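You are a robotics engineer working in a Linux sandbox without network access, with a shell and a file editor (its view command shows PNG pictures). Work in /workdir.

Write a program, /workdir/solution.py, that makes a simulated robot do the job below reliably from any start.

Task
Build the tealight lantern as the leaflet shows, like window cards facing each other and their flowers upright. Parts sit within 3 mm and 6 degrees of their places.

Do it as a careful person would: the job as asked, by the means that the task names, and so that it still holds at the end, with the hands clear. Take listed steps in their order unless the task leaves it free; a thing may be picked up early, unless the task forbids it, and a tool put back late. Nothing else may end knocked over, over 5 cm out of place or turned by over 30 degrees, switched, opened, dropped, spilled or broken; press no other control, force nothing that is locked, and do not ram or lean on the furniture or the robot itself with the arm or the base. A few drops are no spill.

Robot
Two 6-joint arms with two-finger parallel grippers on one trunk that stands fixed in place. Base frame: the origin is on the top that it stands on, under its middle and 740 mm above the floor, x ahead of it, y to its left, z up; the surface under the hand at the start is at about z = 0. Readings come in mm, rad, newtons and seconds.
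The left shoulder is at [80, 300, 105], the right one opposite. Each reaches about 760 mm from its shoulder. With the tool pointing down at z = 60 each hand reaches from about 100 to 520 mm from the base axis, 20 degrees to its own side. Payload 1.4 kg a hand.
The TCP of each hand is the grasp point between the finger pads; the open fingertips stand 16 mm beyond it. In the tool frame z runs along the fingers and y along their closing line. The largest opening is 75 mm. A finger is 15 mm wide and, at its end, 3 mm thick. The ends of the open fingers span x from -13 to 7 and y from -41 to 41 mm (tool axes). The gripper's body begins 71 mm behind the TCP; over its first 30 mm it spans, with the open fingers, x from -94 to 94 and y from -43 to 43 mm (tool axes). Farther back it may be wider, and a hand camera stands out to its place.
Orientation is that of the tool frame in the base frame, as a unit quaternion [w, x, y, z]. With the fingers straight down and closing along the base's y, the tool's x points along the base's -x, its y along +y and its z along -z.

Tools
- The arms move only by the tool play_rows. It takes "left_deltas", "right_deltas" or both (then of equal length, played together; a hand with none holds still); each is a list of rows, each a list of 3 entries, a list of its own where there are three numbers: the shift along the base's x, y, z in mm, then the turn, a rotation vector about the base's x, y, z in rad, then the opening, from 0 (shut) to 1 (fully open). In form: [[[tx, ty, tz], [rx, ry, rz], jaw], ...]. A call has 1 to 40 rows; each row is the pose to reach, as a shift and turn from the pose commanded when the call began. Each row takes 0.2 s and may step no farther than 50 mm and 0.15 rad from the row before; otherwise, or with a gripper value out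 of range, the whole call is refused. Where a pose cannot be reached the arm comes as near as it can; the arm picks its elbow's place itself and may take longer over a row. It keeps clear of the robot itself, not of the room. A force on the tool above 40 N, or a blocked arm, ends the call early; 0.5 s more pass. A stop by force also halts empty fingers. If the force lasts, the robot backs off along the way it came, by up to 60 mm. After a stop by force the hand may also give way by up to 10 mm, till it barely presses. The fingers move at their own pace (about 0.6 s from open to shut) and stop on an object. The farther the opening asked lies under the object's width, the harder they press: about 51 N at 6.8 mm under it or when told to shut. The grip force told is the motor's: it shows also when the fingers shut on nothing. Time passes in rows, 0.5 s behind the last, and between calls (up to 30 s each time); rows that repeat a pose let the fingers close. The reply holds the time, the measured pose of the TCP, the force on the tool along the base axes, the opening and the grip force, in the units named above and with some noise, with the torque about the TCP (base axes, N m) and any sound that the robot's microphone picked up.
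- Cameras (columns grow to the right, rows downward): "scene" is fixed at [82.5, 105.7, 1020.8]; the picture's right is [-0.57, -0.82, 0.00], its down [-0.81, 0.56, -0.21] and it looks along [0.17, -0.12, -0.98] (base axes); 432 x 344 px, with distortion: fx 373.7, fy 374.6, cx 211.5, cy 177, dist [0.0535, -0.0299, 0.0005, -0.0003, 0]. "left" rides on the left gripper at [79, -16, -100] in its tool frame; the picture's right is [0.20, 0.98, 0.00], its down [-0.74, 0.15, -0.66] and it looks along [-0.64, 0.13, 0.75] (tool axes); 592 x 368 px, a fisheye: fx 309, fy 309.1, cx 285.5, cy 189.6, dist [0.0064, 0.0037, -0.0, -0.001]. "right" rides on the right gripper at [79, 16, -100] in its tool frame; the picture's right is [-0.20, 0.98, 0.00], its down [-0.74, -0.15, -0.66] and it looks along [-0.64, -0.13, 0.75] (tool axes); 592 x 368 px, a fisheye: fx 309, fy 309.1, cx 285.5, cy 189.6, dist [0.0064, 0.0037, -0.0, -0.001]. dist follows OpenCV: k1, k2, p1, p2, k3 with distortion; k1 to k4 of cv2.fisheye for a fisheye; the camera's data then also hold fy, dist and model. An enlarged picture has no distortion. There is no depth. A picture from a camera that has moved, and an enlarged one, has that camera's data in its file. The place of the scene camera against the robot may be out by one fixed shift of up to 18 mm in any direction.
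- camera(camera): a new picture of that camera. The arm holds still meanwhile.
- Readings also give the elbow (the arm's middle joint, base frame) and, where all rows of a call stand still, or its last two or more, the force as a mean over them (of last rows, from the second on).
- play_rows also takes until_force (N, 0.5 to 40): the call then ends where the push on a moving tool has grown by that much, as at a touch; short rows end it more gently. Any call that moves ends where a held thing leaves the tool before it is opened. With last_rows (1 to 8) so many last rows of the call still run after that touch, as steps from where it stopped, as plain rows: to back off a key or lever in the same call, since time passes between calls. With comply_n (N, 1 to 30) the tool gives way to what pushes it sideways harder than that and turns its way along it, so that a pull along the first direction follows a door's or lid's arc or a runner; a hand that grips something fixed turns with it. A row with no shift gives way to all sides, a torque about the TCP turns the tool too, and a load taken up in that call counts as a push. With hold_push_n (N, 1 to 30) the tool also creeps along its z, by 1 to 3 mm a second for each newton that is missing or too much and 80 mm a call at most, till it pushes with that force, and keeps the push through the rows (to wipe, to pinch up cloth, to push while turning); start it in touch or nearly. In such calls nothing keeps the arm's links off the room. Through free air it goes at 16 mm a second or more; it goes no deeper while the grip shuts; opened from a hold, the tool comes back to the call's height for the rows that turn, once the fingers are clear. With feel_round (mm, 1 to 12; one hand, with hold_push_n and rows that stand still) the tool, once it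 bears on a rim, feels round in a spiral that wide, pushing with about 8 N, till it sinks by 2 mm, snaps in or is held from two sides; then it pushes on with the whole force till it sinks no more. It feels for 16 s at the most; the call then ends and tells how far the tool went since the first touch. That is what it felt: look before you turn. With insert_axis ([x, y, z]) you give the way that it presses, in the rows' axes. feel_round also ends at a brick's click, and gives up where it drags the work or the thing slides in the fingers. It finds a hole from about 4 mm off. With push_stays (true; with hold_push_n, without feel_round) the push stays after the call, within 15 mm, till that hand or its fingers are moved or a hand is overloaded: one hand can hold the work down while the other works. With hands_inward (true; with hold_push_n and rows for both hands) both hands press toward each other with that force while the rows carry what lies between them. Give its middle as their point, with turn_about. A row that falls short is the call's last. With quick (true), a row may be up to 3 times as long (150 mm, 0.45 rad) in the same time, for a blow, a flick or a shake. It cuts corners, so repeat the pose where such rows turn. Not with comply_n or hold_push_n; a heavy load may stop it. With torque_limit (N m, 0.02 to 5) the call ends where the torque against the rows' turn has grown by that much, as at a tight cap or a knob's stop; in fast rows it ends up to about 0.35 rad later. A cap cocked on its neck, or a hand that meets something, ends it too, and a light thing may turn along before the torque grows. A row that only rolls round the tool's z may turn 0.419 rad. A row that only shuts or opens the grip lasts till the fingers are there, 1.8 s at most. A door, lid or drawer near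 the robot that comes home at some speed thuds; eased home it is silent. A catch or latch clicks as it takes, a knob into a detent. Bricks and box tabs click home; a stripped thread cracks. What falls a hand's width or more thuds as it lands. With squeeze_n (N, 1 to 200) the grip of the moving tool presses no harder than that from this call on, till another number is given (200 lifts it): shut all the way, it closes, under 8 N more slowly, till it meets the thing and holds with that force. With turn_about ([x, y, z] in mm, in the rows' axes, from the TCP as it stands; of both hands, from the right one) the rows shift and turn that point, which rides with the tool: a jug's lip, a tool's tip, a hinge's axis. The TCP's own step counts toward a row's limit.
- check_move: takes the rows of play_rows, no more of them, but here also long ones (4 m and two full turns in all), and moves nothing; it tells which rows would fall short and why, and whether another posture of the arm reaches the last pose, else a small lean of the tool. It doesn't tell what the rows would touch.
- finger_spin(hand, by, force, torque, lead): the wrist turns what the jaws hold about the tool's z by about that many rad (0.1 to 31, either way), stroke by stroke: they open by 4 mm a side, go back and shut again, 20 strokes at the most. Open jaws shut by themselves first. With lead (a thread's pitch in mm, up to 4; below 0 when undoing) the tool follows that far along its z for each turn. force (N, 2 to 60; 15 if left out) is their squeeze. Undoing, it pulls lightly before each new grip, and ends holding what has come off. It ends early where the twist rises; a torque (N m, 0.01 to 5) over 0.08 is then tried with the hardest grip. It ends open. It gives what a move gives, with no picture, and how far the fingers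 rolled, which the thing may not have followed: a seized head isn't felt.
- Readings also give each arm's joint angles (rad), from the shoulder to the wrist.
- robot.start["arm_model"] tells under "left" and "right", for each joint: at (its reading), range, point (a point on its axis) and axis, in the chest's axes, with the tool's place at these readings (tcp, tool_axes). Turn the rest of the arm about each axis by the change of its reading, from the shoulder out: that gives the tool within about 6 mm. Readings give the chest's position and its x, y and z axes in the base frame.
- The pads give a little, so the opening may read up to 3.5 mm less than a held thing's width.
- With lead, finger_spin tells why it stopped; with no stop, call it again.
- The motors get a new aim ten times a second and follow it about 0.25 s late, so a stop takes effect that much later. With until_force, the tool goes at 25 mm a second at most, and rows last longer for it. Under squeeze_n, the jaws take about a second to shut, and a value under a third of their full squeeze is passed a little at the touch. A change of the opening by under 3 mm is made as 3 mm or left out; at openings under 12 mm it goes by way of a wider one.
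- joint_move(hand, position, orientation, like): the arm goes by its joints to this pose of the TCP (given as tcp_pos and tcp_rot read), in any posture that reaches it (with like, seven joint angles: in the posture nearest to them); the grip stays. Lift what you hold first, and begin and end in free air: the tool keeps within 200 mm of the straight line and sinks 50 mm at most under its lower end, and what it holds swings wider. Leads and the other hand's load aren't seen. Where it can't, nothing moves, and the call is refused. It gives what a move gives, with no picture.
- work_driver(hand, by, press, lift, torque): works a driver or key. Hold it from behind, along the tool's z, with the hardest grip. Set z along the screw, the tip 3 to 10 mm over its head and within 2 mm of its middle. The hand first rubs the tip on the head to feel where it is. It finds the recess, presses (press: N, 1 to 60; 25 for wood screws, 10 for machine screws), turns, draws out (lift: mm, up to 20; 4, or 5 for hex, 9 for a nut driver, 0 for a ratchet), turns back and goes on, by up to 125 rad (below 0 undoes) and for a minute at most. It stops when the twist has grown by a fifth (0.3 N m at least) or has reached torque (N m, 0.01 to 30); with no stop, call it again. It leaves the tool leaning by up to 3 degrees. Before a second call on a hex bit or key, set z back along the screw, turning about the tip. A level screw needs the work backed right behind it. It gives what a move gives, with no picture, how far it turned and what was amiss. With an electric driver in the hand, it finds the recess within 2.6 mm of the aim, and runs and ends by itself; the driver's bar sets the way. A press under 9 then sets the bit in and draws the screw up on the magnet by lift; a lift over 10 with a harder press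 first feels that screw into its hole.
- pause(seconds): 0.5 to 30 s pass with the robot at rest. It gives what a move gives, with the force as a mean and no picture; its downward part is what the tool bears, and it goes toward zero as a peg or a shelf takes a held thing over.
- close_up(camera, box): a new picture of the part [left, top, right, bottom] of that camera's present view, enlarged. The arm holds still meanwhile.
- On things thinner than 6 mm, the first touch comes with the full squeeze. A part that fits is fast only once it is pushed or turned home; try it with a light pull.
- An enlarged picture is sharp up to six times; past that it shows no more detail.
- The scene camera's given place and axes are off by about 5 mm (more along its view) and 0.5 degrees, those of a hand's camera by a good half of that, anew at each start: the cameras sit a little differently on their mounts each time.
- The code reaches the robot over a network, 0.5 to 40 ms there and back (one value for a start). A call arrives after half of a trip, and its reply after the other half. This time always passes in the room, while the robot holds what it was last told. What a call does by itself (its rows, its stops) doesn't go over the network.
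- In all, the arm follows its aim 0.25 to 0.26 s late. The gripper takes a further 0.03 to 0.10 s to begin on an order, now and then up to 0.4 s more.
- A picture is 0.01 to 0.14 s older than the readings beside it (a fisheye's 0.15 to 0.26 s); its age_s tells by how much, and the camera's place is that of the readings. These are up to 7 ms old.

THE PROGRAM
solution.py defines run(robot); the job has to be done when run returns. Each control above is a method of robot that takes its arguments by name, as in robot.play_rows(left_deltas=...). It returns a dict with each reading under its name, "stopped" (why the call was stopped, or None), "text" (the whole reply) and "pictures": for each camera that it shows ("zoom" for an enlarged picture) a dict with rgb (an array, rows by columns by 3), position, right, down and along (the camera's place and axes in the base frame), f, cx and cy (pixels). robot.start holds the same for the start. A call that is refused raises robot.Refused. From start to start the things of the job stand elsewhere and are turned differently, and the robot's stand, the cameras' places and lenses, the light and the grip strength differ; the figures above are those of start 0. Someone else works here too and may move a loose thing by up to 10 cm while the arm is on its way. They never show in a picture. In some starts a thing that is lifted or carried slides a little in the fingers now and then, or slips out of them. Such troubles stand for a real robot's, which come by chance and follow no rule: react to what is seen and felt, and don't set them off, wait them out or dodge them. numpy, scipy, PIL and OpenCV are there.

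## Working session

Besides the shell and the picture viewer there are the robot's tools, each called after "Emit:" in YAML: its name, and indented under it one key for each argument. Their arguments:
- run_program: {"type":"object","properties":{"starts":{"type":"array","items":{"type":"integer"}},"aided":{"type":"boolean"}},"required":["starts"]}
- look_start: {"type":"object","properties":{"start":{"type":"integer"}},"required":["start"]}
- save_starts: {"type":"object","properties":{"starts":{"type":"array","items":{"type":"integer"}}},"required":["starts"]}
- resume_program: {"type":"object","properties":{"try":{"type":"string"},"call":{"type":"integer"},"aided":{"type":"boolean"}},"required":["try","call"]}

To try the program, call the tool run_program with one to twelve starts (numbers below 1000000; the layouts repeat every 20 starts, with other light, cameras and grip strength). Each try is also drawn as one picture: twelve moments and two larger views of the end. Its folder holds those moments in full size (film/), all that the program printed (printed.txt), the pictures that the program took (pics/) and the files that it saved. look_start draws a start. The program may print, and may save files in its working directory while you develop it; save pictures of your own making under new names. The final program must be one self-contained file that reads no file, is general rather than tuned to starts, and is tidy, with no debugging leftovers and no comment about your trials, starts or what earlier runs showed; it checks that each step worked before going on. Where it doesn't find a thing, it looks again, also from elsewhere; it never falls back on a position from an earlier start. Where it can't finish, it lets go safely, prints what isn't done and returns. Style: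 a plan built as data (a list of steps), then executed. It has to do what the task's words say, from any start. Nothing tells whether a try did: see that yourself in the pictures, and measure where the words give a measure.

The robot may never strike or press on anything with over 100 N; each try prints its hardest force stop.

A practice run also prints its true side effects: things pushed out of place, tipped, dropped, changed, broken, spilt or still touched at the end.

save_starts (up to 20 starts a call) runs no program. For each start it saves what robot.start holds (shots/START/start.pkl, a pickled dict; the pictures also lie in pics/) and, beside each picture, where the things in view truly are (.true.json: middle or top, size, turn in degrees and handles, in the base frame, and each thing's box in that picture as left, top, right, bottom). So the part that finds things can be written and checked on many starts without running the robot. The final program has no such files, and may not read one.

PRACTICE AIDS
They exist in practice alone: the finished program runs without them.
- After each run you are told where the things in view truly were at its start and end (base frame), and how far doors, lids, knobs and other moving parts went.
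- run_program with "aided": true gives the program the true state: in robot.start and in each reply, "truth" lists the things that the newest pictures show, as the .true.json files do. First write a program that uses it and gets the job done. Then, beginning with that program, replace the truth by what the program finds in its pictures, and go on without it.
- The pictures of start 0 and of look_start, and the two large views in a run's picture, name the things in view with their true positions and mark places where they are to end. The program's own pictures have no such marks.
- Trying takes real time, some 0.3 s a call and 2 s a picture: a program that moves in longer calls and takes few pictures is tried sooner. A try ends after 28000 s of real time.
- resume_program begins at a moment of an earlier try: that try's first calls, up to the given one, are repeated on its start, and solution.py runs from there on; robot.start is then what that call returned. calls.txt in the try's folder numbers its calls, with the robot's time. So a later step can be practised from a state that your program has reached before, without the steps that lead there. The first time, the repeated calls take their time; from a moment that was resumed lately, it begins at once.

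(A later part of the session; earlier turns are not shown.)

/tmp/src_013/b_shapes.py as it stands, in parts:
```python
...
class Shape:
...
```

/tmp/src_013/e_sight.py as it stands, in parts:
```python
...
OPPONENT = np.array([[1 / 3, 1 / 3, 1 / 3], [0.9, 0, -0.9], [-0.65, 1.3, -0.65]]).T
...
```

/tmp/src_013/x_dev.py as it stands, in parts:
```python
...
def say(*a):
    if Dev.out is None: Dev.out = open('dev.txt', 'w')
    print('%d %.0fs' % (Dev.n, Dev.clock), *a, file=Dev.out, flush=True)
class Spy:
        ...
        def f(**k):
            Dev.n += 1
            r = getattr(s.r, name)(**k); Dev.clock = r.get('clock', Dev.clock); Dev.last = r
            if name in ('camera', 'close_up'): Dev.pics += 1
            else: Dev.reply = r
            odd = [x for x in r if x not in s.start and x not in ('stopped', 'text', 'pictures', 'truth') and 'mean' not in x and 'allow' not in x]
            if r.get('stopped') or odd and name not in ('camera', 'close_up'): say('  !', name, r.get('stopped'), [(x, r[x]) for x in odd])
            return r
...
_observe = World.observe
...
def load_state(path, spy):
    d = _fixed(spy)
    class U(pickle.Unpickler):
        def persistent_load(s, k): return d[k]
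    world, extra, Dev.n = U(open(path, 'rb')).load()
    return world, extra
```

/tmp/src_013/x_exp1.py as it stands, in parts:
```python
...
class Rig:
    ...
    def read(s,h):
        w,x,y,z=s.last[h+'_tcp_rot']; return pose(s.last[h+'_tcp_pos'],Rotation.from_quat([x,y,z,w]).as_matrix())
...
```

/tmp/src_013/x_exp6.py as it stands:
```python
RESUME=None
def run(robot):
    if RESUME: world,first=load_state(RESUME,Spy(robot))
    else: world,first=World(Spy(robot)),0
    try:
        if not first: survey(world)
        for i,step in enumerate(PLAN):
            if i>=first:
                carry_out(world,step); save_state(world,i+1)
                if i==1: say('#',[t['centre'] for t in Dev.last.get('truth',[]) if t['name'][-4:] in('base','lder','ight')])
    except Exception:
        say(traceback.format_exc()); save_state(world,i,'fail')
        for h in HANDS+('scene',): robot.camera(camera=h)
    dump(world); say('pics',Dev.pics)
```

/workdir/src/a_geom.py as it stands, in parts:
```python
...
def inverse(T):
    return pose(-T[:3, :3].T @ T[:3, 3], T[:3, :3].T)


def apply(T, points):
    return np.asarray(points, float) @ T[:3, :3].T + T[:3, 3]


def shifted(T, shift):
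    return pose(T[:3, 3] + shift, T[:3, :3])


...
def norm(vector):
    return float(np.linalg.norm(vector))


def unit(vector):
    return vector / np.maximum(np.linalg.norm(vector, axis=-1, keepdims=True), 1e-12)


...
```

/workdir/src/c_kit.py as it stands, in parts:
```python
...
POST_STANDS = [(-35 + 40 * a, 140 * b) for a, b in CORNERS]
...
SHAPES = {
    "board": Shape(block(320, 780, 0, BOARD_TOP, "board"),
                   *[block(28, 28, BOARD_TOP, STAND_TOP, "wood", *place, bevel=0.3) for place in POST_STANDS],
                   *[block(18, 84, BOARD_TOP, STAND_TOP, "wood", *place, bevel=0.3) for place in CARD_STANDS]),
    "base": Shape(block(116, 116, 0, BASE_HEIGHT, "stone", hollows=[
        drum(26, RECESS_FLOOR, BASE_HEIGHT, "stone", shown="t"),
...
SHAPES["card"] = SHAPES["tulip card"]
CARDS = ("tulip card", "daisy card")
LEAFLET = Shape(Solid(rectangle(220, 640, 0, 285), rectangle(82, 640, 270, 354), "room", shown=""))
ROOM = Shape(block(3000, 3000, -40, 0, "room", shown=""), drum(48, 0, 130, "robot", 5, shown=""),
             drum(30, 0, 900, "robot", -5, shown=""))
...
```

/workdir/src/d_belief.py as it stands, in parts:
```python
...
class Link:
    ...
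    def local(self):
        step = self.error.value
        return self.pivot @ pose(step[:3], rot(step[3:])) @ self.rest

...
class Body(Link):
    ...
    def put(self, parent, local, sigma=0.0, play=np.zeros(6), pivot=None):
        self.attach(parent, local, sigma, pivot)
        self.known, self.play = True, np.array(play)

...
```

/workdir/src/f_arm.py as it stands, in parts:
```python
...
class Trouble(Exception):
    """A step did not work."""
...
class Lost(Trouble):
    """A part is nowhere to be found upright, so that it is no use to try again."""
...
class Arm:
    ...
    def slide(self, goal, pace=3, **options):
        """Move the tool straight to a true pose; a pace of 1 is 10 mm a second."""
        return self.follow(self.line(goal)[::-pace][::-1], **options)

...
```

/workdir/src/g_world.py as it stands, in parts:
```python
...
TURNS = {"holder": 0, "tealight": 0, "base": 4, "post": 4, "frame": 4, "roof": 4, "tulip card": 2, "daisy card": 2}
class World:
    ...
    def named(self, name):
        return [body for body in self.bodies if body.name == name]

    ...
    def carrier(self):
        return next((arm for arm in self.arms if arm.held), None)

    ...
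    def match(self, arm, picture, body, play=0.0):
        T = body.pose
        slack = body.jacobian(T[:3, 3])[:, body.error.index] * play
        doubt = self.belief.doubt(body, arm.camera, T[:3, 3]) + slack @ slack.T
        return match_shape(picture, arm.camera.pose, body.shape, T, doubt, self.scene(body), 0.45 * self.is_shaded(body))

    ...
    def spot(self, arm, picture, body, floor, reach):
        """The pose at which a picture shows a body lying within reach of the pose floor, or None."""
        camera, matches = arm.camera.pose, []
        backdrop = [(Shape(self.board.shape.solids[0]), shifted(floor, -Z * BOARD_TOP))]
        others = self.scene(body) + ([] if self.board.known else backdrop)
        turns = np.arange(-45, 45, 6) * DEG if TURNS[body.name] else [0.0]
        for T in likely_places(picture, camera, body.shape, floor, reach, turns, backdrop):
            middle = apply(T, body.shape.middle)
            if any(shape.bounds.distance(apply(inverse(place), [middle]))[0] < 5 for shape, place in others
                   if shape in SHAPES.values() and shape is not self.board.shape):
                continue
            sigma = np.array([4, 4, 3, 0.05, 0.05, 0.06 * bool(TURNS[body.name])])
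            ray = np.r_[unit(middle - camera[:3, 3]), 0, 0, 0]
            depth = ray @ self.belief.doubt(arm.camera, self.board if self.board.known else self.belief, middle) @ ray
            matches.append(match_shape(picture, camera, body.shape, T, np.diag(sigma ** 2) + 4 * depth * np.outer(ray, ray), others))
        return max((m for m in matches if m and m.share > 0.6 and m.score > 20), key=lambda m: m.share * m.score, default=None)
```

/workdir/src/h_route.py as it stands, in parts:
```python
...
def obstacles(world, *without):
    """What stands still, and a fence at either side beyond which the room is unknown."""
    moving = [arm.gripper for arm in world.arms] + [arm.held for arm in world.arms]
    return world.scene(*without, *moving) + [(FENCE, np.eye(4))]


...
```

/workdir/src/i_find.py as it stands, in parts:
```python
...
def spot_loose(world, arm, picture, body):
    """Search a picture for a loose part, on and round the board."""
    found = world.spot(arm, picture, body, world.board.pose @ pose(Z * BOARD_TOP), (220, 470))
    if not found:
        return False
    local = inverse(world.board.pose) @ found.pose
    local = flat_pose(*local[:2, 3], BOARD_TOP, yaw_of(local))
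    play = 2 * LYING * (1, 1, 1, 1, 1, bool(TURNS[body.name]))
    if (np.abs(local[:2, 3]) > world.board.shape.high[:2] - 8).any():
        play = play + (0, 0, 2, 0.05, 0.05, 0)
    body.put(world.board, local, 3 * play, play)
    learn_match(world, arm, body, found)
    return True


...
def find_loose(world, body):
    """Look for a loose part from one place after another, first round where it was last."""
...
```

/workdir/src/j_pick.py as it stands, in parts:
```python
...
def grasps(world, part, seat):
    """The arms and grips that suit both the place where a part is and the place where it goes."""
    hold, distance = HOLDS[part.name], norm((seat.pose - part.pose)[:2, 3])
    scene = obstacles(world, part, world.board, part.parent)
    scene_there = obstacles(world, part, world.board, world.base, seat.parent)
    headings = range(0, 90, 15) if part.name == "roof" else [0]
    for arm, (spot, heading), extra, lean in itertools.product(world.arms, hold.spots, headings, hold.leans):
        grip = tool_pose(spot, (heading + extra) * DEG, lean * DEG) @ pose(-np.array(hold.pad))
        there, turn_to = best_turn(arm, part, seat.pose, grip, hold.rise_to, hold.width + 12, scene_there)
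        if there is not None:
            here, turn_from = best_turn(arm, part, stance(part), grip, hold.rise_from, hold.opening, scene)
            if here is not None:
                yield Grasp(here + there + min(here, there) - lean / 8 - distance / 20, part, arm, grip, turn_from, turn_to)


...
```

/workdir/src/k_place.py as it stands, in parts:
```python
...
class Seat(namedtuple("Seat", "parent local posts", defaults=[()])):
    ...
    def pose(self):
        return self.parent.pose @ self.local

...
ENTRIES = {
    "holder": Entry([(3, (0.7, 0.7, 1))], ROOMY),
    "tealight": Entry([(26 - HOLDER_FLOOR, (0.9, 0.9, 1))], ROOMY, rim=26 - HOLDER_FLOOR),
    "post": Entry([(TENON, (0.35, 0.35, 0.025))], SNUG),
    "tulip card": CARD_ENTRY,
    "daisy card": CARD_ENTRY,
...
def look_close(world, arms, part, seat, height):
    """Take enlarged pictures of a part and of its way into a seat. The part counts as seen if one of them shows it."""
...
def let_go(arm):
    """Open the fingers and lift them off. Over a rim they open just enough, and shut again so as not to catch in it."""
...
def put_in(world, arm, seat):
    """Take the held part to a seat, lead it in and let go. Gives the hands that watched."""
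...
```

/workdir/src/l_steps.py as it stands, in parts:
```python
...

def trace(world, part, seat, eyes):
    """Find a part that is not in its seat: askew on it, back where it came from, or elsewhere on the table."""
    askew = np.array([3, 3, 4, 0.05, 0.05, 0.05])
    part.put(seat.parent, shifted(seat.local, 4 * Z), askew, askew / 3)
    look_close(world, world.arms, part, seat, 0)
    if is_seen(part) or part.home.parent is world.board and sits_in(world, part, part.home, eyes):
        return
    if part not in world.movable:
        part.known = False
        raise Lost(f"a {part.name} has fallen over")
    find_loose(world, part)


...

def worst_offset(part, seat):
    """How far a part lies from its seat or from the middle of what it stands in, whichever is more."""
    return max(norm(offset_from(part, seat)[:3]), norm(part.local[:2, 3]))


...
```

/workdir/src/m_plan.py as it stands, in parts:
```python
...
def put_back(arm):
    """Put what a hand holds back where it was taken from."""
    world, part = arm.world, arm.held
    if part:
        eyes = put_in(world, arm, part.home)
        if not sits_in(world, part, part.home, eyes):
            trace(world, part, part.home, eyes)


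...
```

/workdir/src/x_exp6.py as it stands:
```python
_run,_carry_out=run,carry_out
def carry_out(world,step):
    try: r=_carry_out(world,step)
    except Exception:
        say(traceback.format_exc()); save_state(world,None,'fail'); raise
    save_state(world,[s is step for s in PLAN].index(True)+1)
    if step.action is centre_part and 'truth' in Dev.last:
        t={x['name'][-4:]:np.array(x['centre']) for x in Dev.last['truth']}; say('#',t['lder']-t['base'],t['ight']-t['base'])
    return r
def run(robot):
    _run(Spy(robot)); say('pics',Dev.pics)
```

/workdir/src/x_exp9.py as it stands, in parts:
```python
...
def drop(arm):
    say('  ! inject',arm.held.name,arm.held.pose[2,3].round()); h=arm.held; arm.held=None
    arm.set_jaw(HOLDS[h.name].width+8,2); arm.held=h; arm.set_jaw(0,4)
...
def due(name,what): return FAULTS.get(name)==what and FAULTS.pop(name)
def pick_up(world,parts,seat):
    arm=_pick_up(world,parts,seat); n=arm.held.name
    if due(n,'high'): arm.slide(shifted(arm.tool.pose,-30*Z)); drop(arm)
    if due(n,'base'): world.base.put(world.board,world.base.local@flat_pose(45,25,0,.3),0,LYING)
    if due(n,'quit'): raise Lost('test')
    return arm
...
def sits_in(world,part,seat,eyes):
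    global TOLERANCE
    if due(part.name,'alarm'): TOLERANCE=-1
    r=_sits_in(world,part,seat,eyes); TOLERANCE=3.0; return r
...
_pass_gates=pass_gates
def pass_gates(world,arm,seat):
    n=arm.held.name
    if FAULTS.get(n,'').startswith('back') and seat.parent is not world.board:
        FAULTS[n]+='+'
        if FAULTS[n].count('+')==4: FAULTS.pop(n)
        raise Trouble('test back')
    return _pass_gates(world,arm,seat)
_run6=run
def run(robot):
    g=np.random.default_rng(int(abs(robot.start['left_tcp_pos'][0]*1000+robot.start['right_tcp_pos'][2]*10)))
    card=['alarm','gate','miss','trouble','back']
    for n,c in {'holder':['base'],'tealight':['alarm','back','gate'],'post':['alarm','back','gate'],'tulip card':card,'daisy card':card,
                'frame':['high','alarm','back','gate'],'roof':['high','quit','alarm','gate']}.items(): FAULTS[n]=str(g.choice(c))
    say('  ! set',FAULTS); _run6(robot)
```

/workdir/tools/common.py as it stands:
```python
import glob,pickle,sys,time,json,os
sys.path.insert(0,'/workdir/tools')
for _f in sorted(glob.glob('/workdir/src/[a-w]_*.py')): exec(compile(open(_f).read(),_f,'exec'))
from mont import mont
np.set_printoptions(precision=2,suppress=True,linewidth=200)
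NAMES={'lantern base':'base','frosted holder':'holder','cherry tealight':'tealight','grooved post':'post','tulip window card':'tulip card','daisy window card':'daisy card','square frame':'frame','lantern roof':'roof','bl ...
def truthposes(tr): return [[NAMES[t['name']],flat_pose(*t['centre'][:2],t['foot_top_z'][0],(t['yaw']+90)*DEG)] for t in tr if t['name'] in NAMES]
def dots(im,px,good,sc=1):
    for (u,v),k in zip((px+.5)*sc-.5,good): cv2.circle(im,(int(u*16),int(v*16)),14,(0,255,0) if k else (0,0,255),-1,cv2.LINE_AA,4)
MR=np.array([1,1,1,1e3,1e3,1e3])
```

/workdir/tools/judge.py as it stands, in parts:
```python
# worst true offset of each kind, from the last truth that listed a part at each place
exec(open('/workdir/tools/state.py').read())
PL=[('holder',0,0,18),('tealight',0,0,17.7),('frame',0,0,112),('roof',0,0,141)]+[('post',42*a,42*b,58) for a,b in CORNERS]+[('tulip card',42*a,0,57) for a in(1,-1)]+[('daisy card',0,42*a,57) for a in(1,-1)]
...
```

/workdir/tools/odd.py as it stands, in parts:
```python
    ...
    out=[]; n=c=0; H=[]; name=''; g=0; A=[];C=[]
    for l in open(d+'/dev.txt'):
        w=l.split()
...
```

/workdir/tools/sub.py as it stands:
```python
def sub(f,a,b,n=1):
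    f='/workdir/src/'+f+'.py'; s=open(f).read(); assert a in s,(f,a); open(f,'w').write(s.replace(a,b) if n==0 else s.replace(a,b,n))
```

View /tmp/m.png

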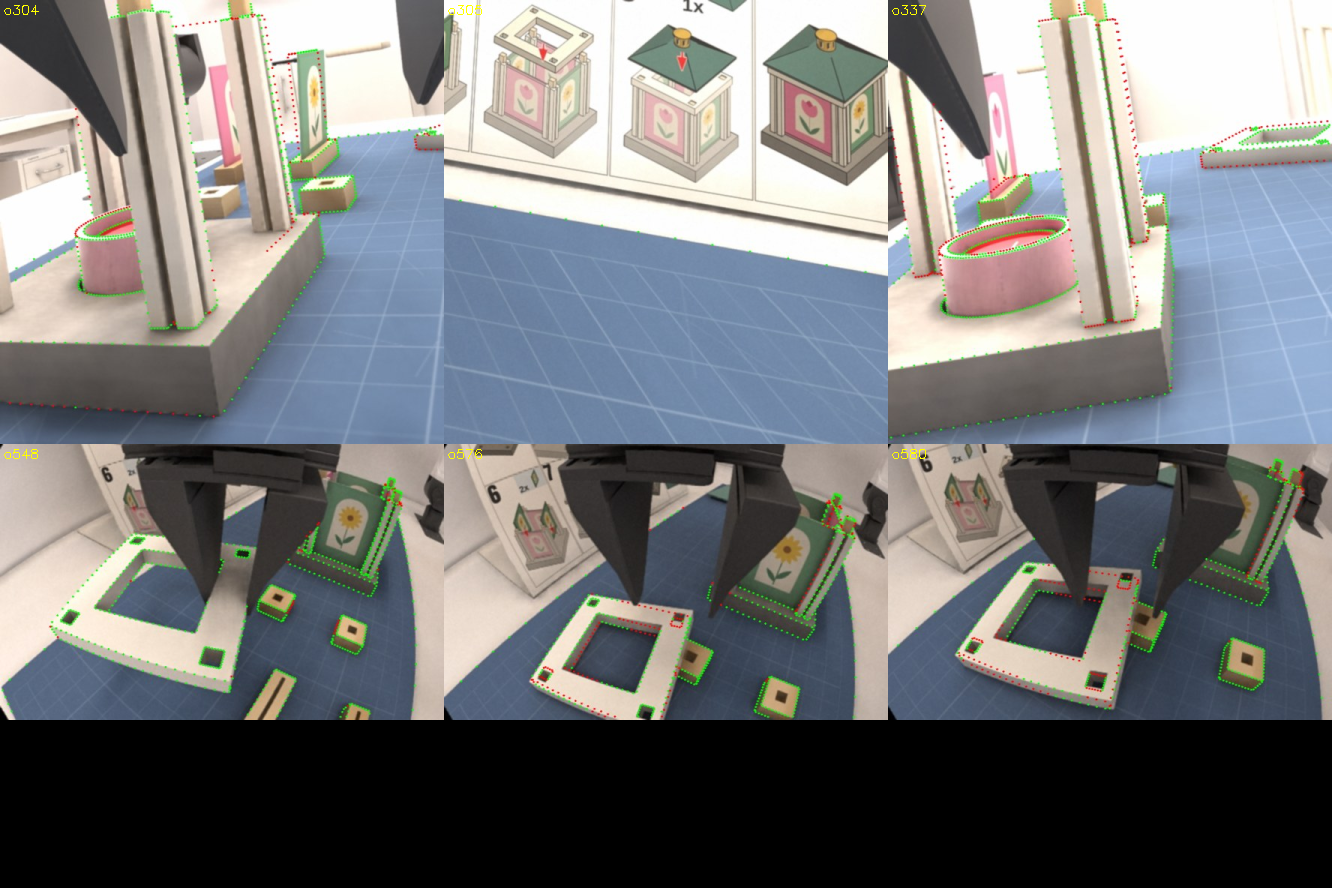

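```bash
cd /workdir && cat src/e_sight.py; cat tools/state.py
```

```text
# ---------------------------------------------------------------- seeing

OPPONENT = np.array([[1 / 3, 1 / 3, 1 / 3], [0.9, 0, -0.9], [-0.65, 1.3, -0.65]]).T
Marks = namedtuple("Marks", "points pixels normals contrast lines")
Match = namedtuple("Match", "pose information pull score share")


class Picture:
    """A fisheye or pinhole picture, in brightness and two opponent colours."""

    def __init__(self, data):
        self.size = np.array(data["rgb"].shape[1::-1])
        self.focal = np.array([data["f"], data.get("fy", data["f"])])
        self.centre = np.array([data["cx"], data["cy"]]) - 0.5
        self.fisheye = data["dist"] if data.get("model") == "fisheye" else None
        axes = np.array([data["right"], data["down"], data["along"]]).T
        self.place = pose(data["position"], Rotation.from_matrix(axes).as_matrix())
        self.colours = cv2.GaussianBlur((data["rgb"] @ OPPONENT).astype(np.float32), (0, 0), 0.7)

    def bend(self, angle):
        return angle * (1 + sum(k * angle ** (2 * i + 2) for i, k in enumerate(self.fisheye)))

    def project(self, points):
        if self.fisheye is None:
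            return points[:, :2] / np.maximum(points[:, 2:], 1e-3) * self.focal + self.centre
        radius = np.hypot(points[:, 0], points[:, 1]) + 1e-9
        scale = self.bend(np.minimum(np.arctan2(radius, points[:, 2]), 1.5)) / radius
        return points[:, :2] * scale[:, None] * self.focal + self.centre

    def rays(self, pixels):
        flat = (pixels - self.centre) / self.focal
        if self.fisheye is None:
            return unit(np.c_[flat, np.ones(len(flat))])
        angle = radius = np.hypot(*flat.T) + 1e-9
        for _ in range(4):
            angle = angle * radius / self.bend(angle)
        return np.c_[flat * (np.sin(angle) / radius)[:, None], np.cos(angle)]

    def holds(self, pixels):
        return ((pixels > 3) & (pixels < self.size - 4)).all(1)

    def sample(self, pixels):
        return cv2.remap(self.colours, pixels.astype(np.float32), None, cv2.INTER_LINEAR, borderMode=cv2.BORDER_REPLICATE)

    def steps(self, marks, reach, leniency=0.0):
        """Colour steps across each mark, pixel by pixel: their exact offsets, and how like the expected step they are.

        Any clear step counts as much as leniency at least."""
        offsets = np.arange(-reach - 2, reach + 3)
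        across = marks.pixels[:, None] + offsets[:, None] * marks.normals[:, None]
        along = (marks.normals[:, ::-1] * (1, -1))[:, None]
        profile = sum(self.sample(across + k * along) for k in (-1.5, 0, 1.5)) / 3
        change = profile[:, 2:] - profile[:, :-2]
        size, change = np.linalg.norm(change, axis=2), change[:, 1:-1]
        before, here, after = size[:, :-2], size[:, 1:-1], size[:, 2:]
        wanted = (change * unit(marks.contrast)[:, None]).sum(2)
        strength = np.clip((wanted - 3) / (0.25 * np.linalg.norm(marks.contrast, axis=1, keepdims=True)), 0, 1)
        likeness = np.clip((wanted / (here + 1e-6) - 0.3) / 0.4, 0, 1)
        quality = np.maximum(strength * likeness, leniency * np.clip((here - 4) / 8, 0, 1))
        fraction = np.clip(0.5 * (before - after) / np.minimum(before - 2 * here + after, -1e-6), -0.5, 0.5)
        glare = 0.23 * np.tanh(change[:, :, 0] / 20)
        return offsets[2:-2] + fraction + glare, quality * ((here > before) & (here >= after))


def cast(scene, origin, rays):
    """The depth and the colour that rays meet in a scene of (shape, pose)."""
    depth, colour = np.full(len(rays), np.inf), np.tile(np.array(PAINT["room"][0], float), (len(rays), 1))
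    for shape, T in scene:
        start, ways = (origin - T[:3, 3]) @ T[:3, :3], rays @ T[:3, :3]
        near, far, _, _ = shape.bounds.span(start, ways)
        some = np.nonzero((near < far) & (far > 0) & (near < depth))[0]
        for solid in shape.solids if len(some) else ():
            hit, paint = solid.cast(start, ways[some])
            nearer = hit < depth[some]
            depth[some[nearer]], colour[some[nearer]] = hit[nearer], paint[nearer]
    return depth, colour


def outline(picture, camera, shape, T, others):
    """Marks along the edges of a shape that should show in a picture, with the colour step expected across each."""
    M = inverse(camera) @ T
    eye, edges = inverse(M)[:3, 3], shape.edges
    starts, spans = edges[:, :3], edges[:, 3:6] - edges[:, :3]
    towards = eye - starts - spans / 2
    fronts = np.c_[(edges[:, 6:9] * towards).sum(1), (edges[:, 9:12] * towards).sum(1)] > 0
    lengths = np.linalg.norm(np.cross(spans, towards), axis=1) / (towards ** 2).sum(1) * picture.focal[0]
    counts = np.ceil(np.minimum(lengths / 4, 1.5 * np.sqrt(lengths))).astype(int) * fronts.any(1)
    edge = np.repeat(np.arange(len(edges)), counts)
    corners = starts[edge] + np.concatenate([(np.arange(n) + 0.5) / max(n, 1) for n in counts])[:, None] * spans[edge]
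    inside = picture.holds(picture.project(apply(M, corners)))
    edge, corners = edge[inside], corners[inside]

    ways, outward = unit(spans[edge]), edges[edge, 6:9] + edges[edge, 9:12]
    grazing = unit(np.cross(ways, eye - corners))
    grazing *= np.sign((grazing * outward).sum(1))[:, None]
    points = corners + edges[edge, 12:13] * (np.where(fronts[edge].all(1)[:, None], unit(outward), grazing) - outward)
    pixels = picture.project(apply(M, points))
    normals = unit(picture.project(apply(M, points + 0.1 * ways)) - pixels)[:, ::-1] * (-1, 1)

    sharp = picture.project(apply(M, corners))
    rays = picture.rays(np.vstack([sharp, sharp - 1.8 * normals, sharp + 1.8 * normals])) @ camera[:3, :3].T
    depth, colour = cast([(shape, T)] + others, camera[:3, 3], rays)
    _, before, after = np.split(colour, 3)
    contrast = (after - before) @ OPPONENT
    shown = (depth[:len(edge)] > np.linalg.norm(corners - eye, axis=1) - 1.0) & (np.linalg.norm(contrast, axis=1) > 22)
    lines = np.cumsum(edges[:, 13]).astype(int)[edge]
    return Marks(apply(T, points[shown]), pixels[shown], normals[shown], contrast[shown], lines[shown])


def mark_jacobian(picture, camera, marks, origin):
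    """How a step of the body about origin moves each mark across its edge, in pixels."""
    seen = apply(inverse(camera), marks.points)
    slope = np.transpose([((picture.project(seen + 0.01 * axis) - marks.pixels) * marks.normals).sum(1) / 0.01
                          for axis in camera[:3, :3]])
    return np.c_[slope, np.cross(marks.points - origin, slope)]


def search_step(J, quality, doubt, chance):
    """The step, within the doubt, that puts most marks on colour steps (cross-entropy search)."""
    reach, rows = quality.shape[1] // 2, np.arange(len(J))
    root = np.linalg.cholesky(doubt)
    mean, cov = np.zeros(6), 1.5 * np.eye(6)
    for _ in range(8):
        tries = mean + chance.standard_normal((300, 6)) @ np.linalg.cholesky(cov).T
        moves = tries @ (J @ root).T
        blur = max(1.0, 0.35 * np.median(moves.std(0)))
        merit = np.minimum(cv2.GaussianBlur(quality, (0, 1), blur, borderType=cv2.BORDER_CONSTANT) * blur * 2.5, 1)
        merit[:, [0, -1]] = 0
        score = merit[rows, np.clip(np.rint(moves).astype(int) + reach, 0, 2 * reach)].mean(1) - 0.002 * (tries ** 2).sum(1)
        best = tries[np.argsort(-score)[:30]]
        mean, cov = best.mean(0), 0.7 * (best - mean).T @ (best - mean) / len(best) + 0.2 * cov
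    return root @ mean


def evidence(J, offsets, weights, lines):
    """The information in the marks' offsets, where the marks of one line share an error."""
    rows, weights = np.c_[J, offsets], weights / 0.6 ** 2
    member = (lines == np.unique(lines)[:, None]).astype(float)
    shared = 0.2 ** 2 + 0.1 ** 2 * (member @ (J[:, :3] ** 2).sum(1)) / member.sum(1)
    sums = member @ (rows * weights[:, None])
    total = rows.T @ (rows * weights[:, None]) - sums.T @ (sums / (member @ weights + 1 / shared)[:, None])
    return total[:6, :6], total[:6, 6]


def match_shape(picture, camera, shape, expected, doubt, others, leniency=0.0):
    """Fit a shape's edges to a picture, near an expected pose. None if too little of it is in view."""
    doubt = doubt + np.diag([1e-4] * 3 + [1e-8] * 3)
    firmness, chance = np.linalg.inv(doubt), np.random.default_rng(0)
    T, leeway, found = expected, doubt, None
    for _ in range(4):
        marks = outline(picture, camera, shape, T, others)
        if len(marks.lines) < 12:
            return None
        J = mark_jacobian(picture, camera, marks, T[:3, 3])
        spread = np.percentile(np.sqrt(((J @ leeway) * J).sum(1)), 90)
        offsets, quality = picture.steps(marks, int(min(4 + 3 * spread, 90)), leniency)
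        step = search_step(J, quality, leeway, chance) if spread > 1.2 else np.zeros(6)
        rows = np.arange(len(J))
        tolerance = np.hypot(0.8, 0.2 * np.linalg.norm(J[:, :3], axis=1))[:, None]
        for widening in (2.0, 1.5, 1.2, 1.0):
            weights = quality * np.exp(-0.5 * ((offsets - (J @ step)[:, None]) / (tolerance * widening)) ** 2)
            best = weights.argmax(1)
            information, pull = evidence(J, offsets[rows, best], weights[rows, best], marks.lines)
            step = np.linalg.solve(information + firmness, pull + firmness @ difference(expected, T))
        score = np.minimum(2 * weights[rows, best], 1).sum()
        found = Match(T, information, pull, score, score / len(rows))
        moved = np.percentile(np.abs(J @ step), 90)
        if moved < 1.5:
            break
        T, leeway = nudged(T, step), leeway * min(0.3 * moved / spread, 0.5) ** 2
    return found


def edge_field(colours, contrast):
    """At each pixel, the direction of a colour step like the contrast, as long as 1 where it is clear."""
    slopes = np.stack([cv2.Sobel(colours, cv2.CV_32F, *order, scale=1 / 8) for order in ((1, 0), (0, 1))], axis=2)
    field = (slopes * unit(contrast)[:, :, None]).sum(3)
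    size = np.linalg.norm(field, axis=2)
    likeness = np.clip((size / (np.linalg.norm(slopes, axis=(2, 3)) + 1e-6) - 0.4) / 0.4, 0, 1)
    strength = np.clip(size / (0.15 * np.linalg.norm(contrast, axis=2) + 1), 0, 1)
    return (unit(field) * (likeness * strength)[:, :, None]).astype(np.float32)


def likely_places(picture, camera, shape, floor, reach, turns, backdrop):
    """Poses, within reach (x, y) of the pose floor, at which the picture shows an outline like the shape's top."""
    top, cell = shape.solids[0], 2.0
    level = top.corners[:, 2].max()

    def grid(half_x, half_y):
        x, y = np.meshgrid(np.arange(-half_x, half_x + 1, cell), np.arange(-half_y, half_y + 1, cell))
        return np.c_[x.ravel(), y.ravel(), np.full(x.size, level)], x.shape

    rim = 2 * math.ceil(shape.radius / 2) + 4
    points, size = grid(reach[0] + rim, reach[1] + rim)
    points = apply(floor, points)
    pixels = picture.project(apply(inverse(camera), points))
    behind = cast(backdrop, camera[:3, 3], unit(points - camera[:3, 3]))[1]
    field = edge_field(picture.sample(pixels.reshape(*size, 2)), ((top.paint[0] - behind) @ OPPONENT).reshape(*size, 3))
    field *= picture.holds(pixels).reshape(*size, 1)

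    points, size = grid(rim, rim)
    scores = []
    for turn in turns:
        filled = np.clip(0.5 - top.distance(points @ rot(Z * turn) - Z * 1.5) / cell, 0, 1).reshape(size).astype(np.float32)
        template = np.dstack(np.gradient(cv2.GaussianBlur(filled, (0, 0), 1.0))[::-1])
        scores.append(cv2.matchTemplate(field, template, cv2.TM_CCORR) / np.linalg.norm(template, axis=2).sum())
    score, turn = np.max(scores, axis=0), np.argmax(scores, axis=0)
    places = []
    while len(places) < 4 and score.max() > 0.15:
        row, column = np.unravel_index(score.argmax(), score.shape)
        places.append(floor @ flat_pose(column * cell - reach[0], row * cell - reach[1], 0, turns[turn[row, column]]))
        cv2.circle(score, (int(column), int(row)), 8, 0.0, -1)
    return places

import os,sys; os.environ['FAKE']='1'
exec(open('/workdir/tools/common.py').read()); exec(open('/workdir/src/x_dev.py').read())
def say(*a): print(*a)
```

```bash
cd /workdir && cat src/a_geom.py src/b_shapes.py
```

```text
import contextlib
import functools
import itertools
import math
from collections import namedtuple

import cv2
import numpy as np
from scipy.sparse.csgraph import dijkstra
from scipy.spatial.distance import cdist
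from scipy.spatial.transform import Rotation

# ---------------------------------------------------------------- poses (4 x 4, mm)

X, Y, Z = np.eye(3)
DEG = math.pi / 180
HANDS = ("left", "right")


def rot(vector):
    return cv2.Rodrigues(np.asarray(vector, float))[0]


def rotvec(matrix):
    return Rotation.from_matrix(matrix).as_rotvec()


def pose(position=(0, 0, 0), rotation=None):
    T = np.eye(4)
    T[:3, 3] = position
    if rotation is not None:
        T[:3, :3] = rotation
    return T


def flat_pose(x, y, z, yaw=0.0):
    return pose((x, y, z), rot(Z * yaw))


def inverse(T):
    return pose(-T[:3, :3].T @ T[:3, 3], T[:3, :3].T)


def apply(T, points):
    return np.asarray(points, float) @ T[:3, :3].T + T[:3, 3]


def shifted(T, shift):
    return pose(T[:3, 3] + shift, T[:3, :3])


def nudged(T, step):
    """T shifted by step[:3] and turned about its own origin by step[3:], in world axes."""
    return pose(T[:3, 3] + step[:3], rot(step[3:]) @ T[:3, :3])


def difference(goal, T):
    """The step for which nudged(T, step) is goal."""
    return np.r_[goal[:3, 3] - T[:3, 3], rotvec(goal[:3, :3] @ T[:3, :3].T)]


def norm(vector):
    return float(np.linalg.norm(vector))


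def unit(vector):
    return vector / np.maximum(np.linalg.norm(vector, axis=-1, keepdims=True), 1e-12)


def yaw_of(T):
    return math.atan2(T[1, 0] - T[0, 1], T[0, 0] + T[1, 1])


def tilt_of(T):
    return math.acos(np.clip(T[2, 2], -1, 1))


def wrap(angle, period=2 * math.pi):
    return (angle + period / 2) % period - period / 2


def tool_pose(position, heading, lean):
    """Fingers down, then leaned so that they point towards the heading; they close across it."""
    return pose(position, rot(Z * heading) @ rot(-Y * lean) @ np.diag([-1.0, 1.0, -1.0]))


# ---------------------------------------------------------------- kinematics

class Chain:
    """The six joints of one arm, from the model that the robot gives. The elbow is never stretched quite straight."""

    LEAST_BEND = 0.2

    def __init__(self, model, chest):
        self.used = [i for i, axis in enumerate(model["axis"]) if any(axis)]
        self.at = np.array(model["at"])[self.used]
        self.low, self.high = np.array(model["range"])[self.used].T
        self.points = apply(chest, np.array(model["point"])[self.used])
        self.axes = unit(np.array(model["axis"])[self.used] @ chest[:3, :3].T)
        axes = Rotation.from_matrix(np.array(model["tool_axes"]).T).as_matrix()
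        self.tool = chest @ pose(model["tcp"], axes)
        upper_arm, forearm = unit(np.diff(self.points[1:4], axis=0))
        self.low[2] = self.at[2] - math.acos(upper_arm @ forearm) + self.LEAST_BEND

    def frames(self, q):
        """The tool's pose, and a point and the axis of each joint."""
        R, p = np.eye(3), np.zeros(3)
        points, axes = np.empty((6, 3)), np.empty((6, 3))
        for j in range(6):
            points[j], axes[j] = R @ self.points[j] + p, R @ self.axes[j]
            R = R @ rot(self.axes[j] * (q[j] - self.at[j]))
            p = points[j] - R @ self.points[j]
        return pose(p, R) @ self.tool, points, axes

    def forward(self, q):
        return self.frames(q)[0]

    def jacobian(self, q):
        T, points, axes = self.frames(q)
        return T, np.vstack([np.cross(axes, T[:3, 3] - points).T, axes.T])

    def solve(self, goal, seed=None, margin=0.0):
        """Joint angles for a tool pose that keep a margin to their ends, or None."""
        q = np.array(self.at if seed is None else seed, float)
        weight = np.array([1, 1, 1, 200, 200, 200.0])
        for _ in range(40):
            T, J = self.jacobian(q)
            error, J = difference(goal, T) * weight, J * weight[:, None]
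            if norm(error) < 0.005:
                return q if self.slack(q) >= margin else None
            step = np.linalg.solve(J.T @ J + 4.0 * np.eye(6), J.T @ error)
            q = np.clip(q + step * min(1.0, 0.5 / np.abs(step).max()), self.low - 0.3, self.high + 0.3)
        return None

    def slack(self, q):
        return min((q - self.low).min(), (self.high - q).min())


# ---------------------------------------------------------------- shapes of the kit

# Rough colours of a surface that faces up and of one that faces sideways.
PAINT = {
    "room": ((210, 192, 172), (195, 180, 165)),
    "board": ((68, 81, 100), (40, 47, 60)),
    "stone": ((150, 136, 118), (76, 70, 63)),
    "shade": ((42, 38, 33), (42, 38, 33)),
    "white": ((235, 218, 195), (178, 165, 150)),
    "cream": ((240, 224, 200), (140, 130, 116)),
    "wood": ((212, 172, 120), (148, 116, 78)),
    "groove": ((75, 60, 40), (75, 60, 40)),
    "cherry": ((212, 58, 60), (60, 8, 14)),
    "rose": ((212, 160, 160), (138, 98, 106)),
    "rose inside": ((135, 88, 86), (122, 78, 80)),
    "green": ((96, 120, 100), (42, 58, 46)),
    "brass": ((220, 166, 70), (92, 72, 20)),
    "tulip": ((225, 135, 160), (170, 82, 114)),
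    "daisy": ((140, 180, 135), (82, 124, 88)),
    "robot": ((52, 48, 44), (52, 48, 44)),
}


def rectangle(width, depth, z, x=0.0, y=0.0):
    return np.array([[x + a * width / 2, y + b * depth / 2, z] for a, b in ((1, 1), (-1, 1), (-1, -1), (1, -1))])


def circle(radius, z, x=0.0, sides=32):
    angles = np.arange(sides) * 2 * math.pi / sides
    radius *= 1 + (math.pi / sides) ** 2 / 3
    return np.c_[x + radius * np.cos(angles), radius * np.sin(angles), np.full(sides, z)]


class Solid:
    """A convex body between a lower and an upper outline, with convex hollows cut out of it.

    shown names the edges to look for: t(op), b(ottom), s(ides); bevel is their radius. An edge is a row of
    its two ends, the normals of its two faces, its bevel, and whether it begins a line of its own."""

    def __init__(self, lower, upper, paint, shown="tbs", bevel=0.0, hollows=()):
        self.corners = np.vstack([lower, upper])
        self.paint, self.hollows = np.array(PAINT[paint], float), hollows
        next_lower, next_upper = np.roll(lower, -1, 0), np.roll(upper, -1, 0)
        sides = unit(np.cross(next_lower - lower + next_upper - upper, upper - lower + next_upper - next_lower))
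        self.normals = np.vstack([sides, Z, -Z])
        self.offsets = (self.corners @ self.normals.T).max(0)
        count = len(lower)
        up = np.tile(Z, (count, 1))
        kinds = {"t": (upper, next_upper, sides, up), "b": (lower, next_lower, sides, -up),
                 "s": (lower, upper, sides, np.roll(sides, 1, 0))}
        edges = [np.c_[np.hstack(kinds[kind]), np.full(count, bevel), (np.arange(count) == 0) | (count == 4) | (kind == "s")]
                 for kind in shown]
        inside_out = np.r_[[1] * 6, [-1] * 3, [1] * 5]
        self.edges = np.vstack([np.empty((0, 14))] + edges + [hollow.edges * inside_out for hollow in hollows])

    def span(self, origin, rays):
        """Where rays enter and leave, and through which faces."""
        slope = rays @ self.normals.T
        slope[np.abs(slope) < 1e-9] = 1e-9
        reach = (self.offsets - self.normals @ origin) / slope
        entering, leaving = np.where(slope < 0, reach, -np.inf), np.where(slope > 0, reach, np.inf)
        return entering.max(1), leaving.min(1), entering.argmax(1), leaving.argmin(1)

    def shade(self, facing_up):
        return self.paint[1] + np.clip(facing_up, 0, 1)[:, None] * (self.paint[0] - self.paint[1])

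    def cast(self, origin, rays):
        """The depth (inf for a miss) and the colour that each ray meets."""
        near, far, face, _ = self.span(origin, rays)
        colour = self.shade(self.normals[face, 2])
        for hollow in self.hollows:
            start, end, _, wall = hollow.span(origin, rays)
            inside = (start <= near + 1e-3) & (near < end)
            near = np.where(inside, end + 1e-3, near)
            colour[inside] = hollow.shade(-hollow.normals[wall[inside], 2])
        return np.where((near < far) & (near > 0), near, np.inf), colour

    def distance(self, points):
        """A lower bound of the distance to points outside, below zero inside."""
        gap = (points @ self.normals.T - self.offsets).max(1)
        for hollow in self.hollows:
            gap = np.maximum(gap, -(points @ hollow.normals[:-2].T - hollow.offsets[:-2]).max(1))
        return gap


def block(width, depth, bottom, top, paint, x=0.0, y=0.0, **more):
    return Solid(rectangle(width, depth, bottom, x, y), rectangle(width, depth, top, x, y), paint, **more)


def drum(radius, bottom, top, paint, x=0.0, **more):
    return Solid(circle(radius, bottom, x), circle(radius, top, x), paint, **more)


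class Shape:
    def __init__(self, *solids):
        self.solids = solids
        self.edges = np.vstack([solid.edges for solid in solids])
        self.corners = np.vstack([solid.corners for solid in solids])
        self.low, self.high = self.corners.min(0), self.corners.max(0)
        self.middle = (self.low + self.high) / 2
        self.radius = norm(self.high - self.middle)
        self.bounds = block(*(self.high - self.low)[:2], self.low[2], self.high[2], "room", *self.middle[:2])

    def beads(self):
        """Small spheres (x, y, z, radius) along the edges."""
        points = np.vstack([np.linspace(edge[:3], edge[3:6], int(norm(edge[3:6] - edge[:3]) / 6) + 2) for edge in self.edges])
        points = np.vstack([self.corners, points])
        _, first = np.unique(np.floor(points / 9), axis=0, return_index=True)
        return np.c_[points[first], np.full(len(first), 2.0)]

    def distance(self, points):
        gap = self.bounds.distance(points)
        near = gap < 70
        if near.any():
            gap[near] = np.min([solid.distance(points[near]) for solid in self.solids], axis=0)
        return gap
```

```bash
cd /workdir && export OMP_NUM_THREADS=1 OPENBLAS_NUM_THREADS=1 && cat > /tmp/sc.py <<'E'
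exec(open('/workdir/tools/state.py').read())
import glob,re,collections
res=collections.defaultdict(list)
for d in sorted(glob.glob('/workdir/runs/016_start*')+glob.glob('/workdir/runs/019_start*')+glob.glob('/workdir/runs/018_start*')):
    L=open(d+'/dev.txt').read().split('\n')
    for i,l in enumerate(L):
        m=re.match(r'(\d+) \d+s done (\D+?) \[.*\] (\S+)',l)
        if not m or m[3]=='None' or float(m[3])<.3: continue
        n=int(m[1]); out=[]
        ks=[n]+([n-1] if L[i-3].startswith('%d '%(n-1)) and ' off ' in L[i-3] else [])
        for k in ks:
            try: w,(arm,pic,focus,png,truth)=load_state(d+'/look%03d.pkl'%k,None)
            except FileNotFoundError: continue
            pic.colours=cv2.GaussianBlur((cv2.imdecode(png,1)@OPPONENT).astype(np.float32),(0,0),.7)
            _observe(w,arm,pic,focus); f=w.match(arm,pic,focus[0])
            if f: out.append((round(f.score),round(100*f.share)))
        res[m[2]].append((max([o for o in out if o[1]>55] or out or [(0,0)]),d[-12:]+':%d'%n))
for k,v in res.items():
    v.sort(); print(k,len(v),[(a,b.replace('_start','/')) for a,b in v[:7]], 'median',v[len(v)//2][0], 'low share',sorted((a[1],a[0]) for a,b in v)[:8])
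E
time python3 /tmp/sc.py
```

```text
holder 27 [((79, 94), '018/130:34'), ((281, 82), '018/127:35'), ((369, 90), '019/134:35'), ((374, 91), '016/122:39'), ((381, 96), '019/131:75'), ((399, 95), '019/136:49'), ((402, 93), '016/117:26')] median (410, 88) low share [(82, 281), (84, 438), (88, 410), (90, 369), (91, 374), (93, 402), (94, 79), (94, 404)]
tealight 38 [((49, 100), '019/133:77'), ((78, 97), '019/117:77'), ((91, 100), '019/132:81'), ((104, 87), '019/135:74'), ((107, 94), '019/138:67'), ((113, 92), '018/128:98'), ((120, 84), '016/122:76')] median (143, 80) low share [(69, 165), (71, 138), (73, 151), (73, 169), (74, 121), (74, 123), (74, 143), (74, 152)]
post 102 [((56, 79), '018/128:167'), ((80, 95), '019/138:139'), ((107, 84), '018/127:170'), ((109, 87), '018/130:185'), ((119, 88), '019/117:120'), ((204, 89), '019/138:135'), ((222, 84), '016/122:190')] median (241, 91) low share [(79, 56), (84, 107), (84, 222), (85, 223), (85, 233), (86, 224), (86, 228), (86, 228)]
tulip card 53 [((0, 0), '019/138:337'), ((10, 79), '019/134:380'), ((12, 99), '018/130:398'), ((13, 98), '019/133:266'), ((13, 100), '018/127:368'), ((23, 76), '019/136:264'), ((28, 58), '019/138:304')] median (48, 84) low share [(0, 0), (58, 28), (66, 39), (73, 57), (76, 23), (77, 34), (77, 47), (79, 10)]
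daisy card 43 [((0, 0), '019/138:414'), ((21, 67), '019/133:354'), ((43, 93), '016/125:346'), ((44, 99), '019/132:485'), ((44, 99), '019/133:391'), ((45, 97), '016/122:391'), ((45, 98), '016/122:345')] median (52, 95) low share [(0, 0), (67, 21), (74, 50), (84, 62), (88, 62), (91, 46), (92, 58), (93, 43)]
frame 32 [((88, 30), '019/131:560'), ((220, 79), '019/133:429'), ((229, 80), '019/138:490'), ((230, 85), '019/136:471'), ((235, 86), '019/117:488'), ((262, 83), '019/138:494'), ((274, 85), '019/117:485')] median (287, 91) low share [(30, 88), (79, 220), (80, 229), (83, 262), (84, 280), (85, 230), (85, 274), (86, 235)]
roof 19 [((166, 92), '019/132:557'), ((195, 92), '019/133:492'), ((204, 79), '016/117:422'), ((210, 79), '019/138:567'), ((211, 81), '016/116:433'), ((211, 83), '016/121:429'), ((214, 80), '016/118:463')] median (218, 79) low share [(77, 225), (78, 218), (79, 204), (79, 210), (79, 218), (80, 214), (81, 211), (81, 214)]
real	4m13.314s
user	3m43.972s
sys	0m2.811s
```

```bash
cd /workdir && python3 - <<'E'
exec(open('tools/sub.py').read())
sub('e_sight','score, score / len(rows))','score, score / max(len(rows), 24))')
s=open('src/l_steps.py').read()
a=s.index('def trace('); b=s.index('def worst_offset(')
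s=s[:a]+'''def trace(world, part, seats, eyes):
    """Find a part that has left the fingers: in a seat under it, askew on that, or on the table. Gives the seat it is in."""
    last, askew = inverse(world.board.pose) @ part.pose, np.array([3, 3, 4, 0.05, 0.05, 0.05])
    for seat in [seat for seat in seats if norm((seat.pose - part.pose)[:2, 3]) < 20]:
        if sits_in(world, part, seat, eyes):
            return seat
        part.put(seat.parent, shifted(seat.local, 4 * Z), askew, askew / 3)
        look_close(world, world.arms, part, seat, 0)
        if part.share > 0.7:
            return None
    if part not in world.movable:
        part.known = False
        raise Lost(f"a {part.name} has fallen over")
    part.put(world.board, last)
    find_loose(world, part)
    return None


def fit_part(world, name, seat):
    """Put a part in its seat, going on with one that has been taken before, and see that it sits there."""
    parts = [part for part in world.named(name) if not part.placed]
    try:
        arm = world.carrier or pick_up(world, [part for part in parts if part.home] or parts, seat)
        part = arm.held
        eyes = put_in(world, arm, seat)
    except Slipped:
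        say('  ! slipped')
        part, eyes = world.carrier.held, [world.carrier]
        let_go(world.carrier)
    if trace(world, part, [seat, part.home], eyes) is not seat:
        behind_rim = ENTRIES[name].rim and part.parent is seat.parent
        if not behind_rim:
            raise Trouble(f"the {name} does not sit in its place")
    part.placed = True
    return part


'''+s[b:]
open('src/l_steps.py','w').write(s)
sub('m_plan','''        eyes = put_in(world, arm, part.home)
        if not sits_in(world, part, part.home, eyes):
            trace(world, part, part.home, eyes)
''','''        trace(world, part, [part.home], put_in(world, arm, part.home))
''')
sub('i_find','''    """Search a picture for a loose part, on and round the board."""''','''    """Search a picture for a loose part, on and round the board. At its edge, or after a fall, it may lie aslant."""''')
sub('i_find','if (np.abs(local[:2, 3]) > world','if body.home or (np.abs(local[:2, 3]) > world')
sub('g_world','0.06 * bool(TURNS[body.name])])','0.06 * bool(TURNS[body.name])]) * (2 if body.home else 1)')
sub('c_kit','''CARDS = ("tulip card", "daisy card")
''','''CARDS = ("tulip card", "daisy card")
STANDS = Shape(*SHAPES["board"].solids[1:])
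''')
sub('j_pick','scene = obstacles(world, part, world.board, part.parent)','scene = obstacles(world, part, world.board, part.parent) + [(STANDS, world.board.pose)]')
s=open('src/x_exp9.py').read()
s=s.replace('''    if due(n,'base')''','''    if due(n,'stand'):
        p=arm.held.pose[:3,3]; c=min(apply(world.board.pose,[(*q,0) for q in POST_STANDS]),key=lambda c:norm(c-p)); d=(c-p)*(1,1,0)
        arm.slide(shifted(arm.tool.pose,d-unit(d)*(55 if n in('frame','roof') else 70))); drop(arm)
    if due(n,'base')''')
s=s.replace("card=['alarm','gate','miss','trouble','back']","card=['gate','miss','miss']").replace("'holder':['base'],'tealight':['alarm','back','gate'],'post':['alarm','back','gate']","'holder':['stand'],'tealight':['stand'],'post':['miss','gate']")
s=s.replace("'frame':['high','alarm','back','gate'],'roof':['high','quit','alarm','gate']","'frame':['stand','over'],'roof':['stand','over']")
s=s.replace("    return _pass_gates(","    if due(n,'over'): drop(arm)\n    return _pass_gates(")
open('src/x_exp9.py','w').write(s)
E
tools/build.sh src/x_dev.py src/x_exp6.py src/x_exp9.py
```

```text
1896 solution.py
```

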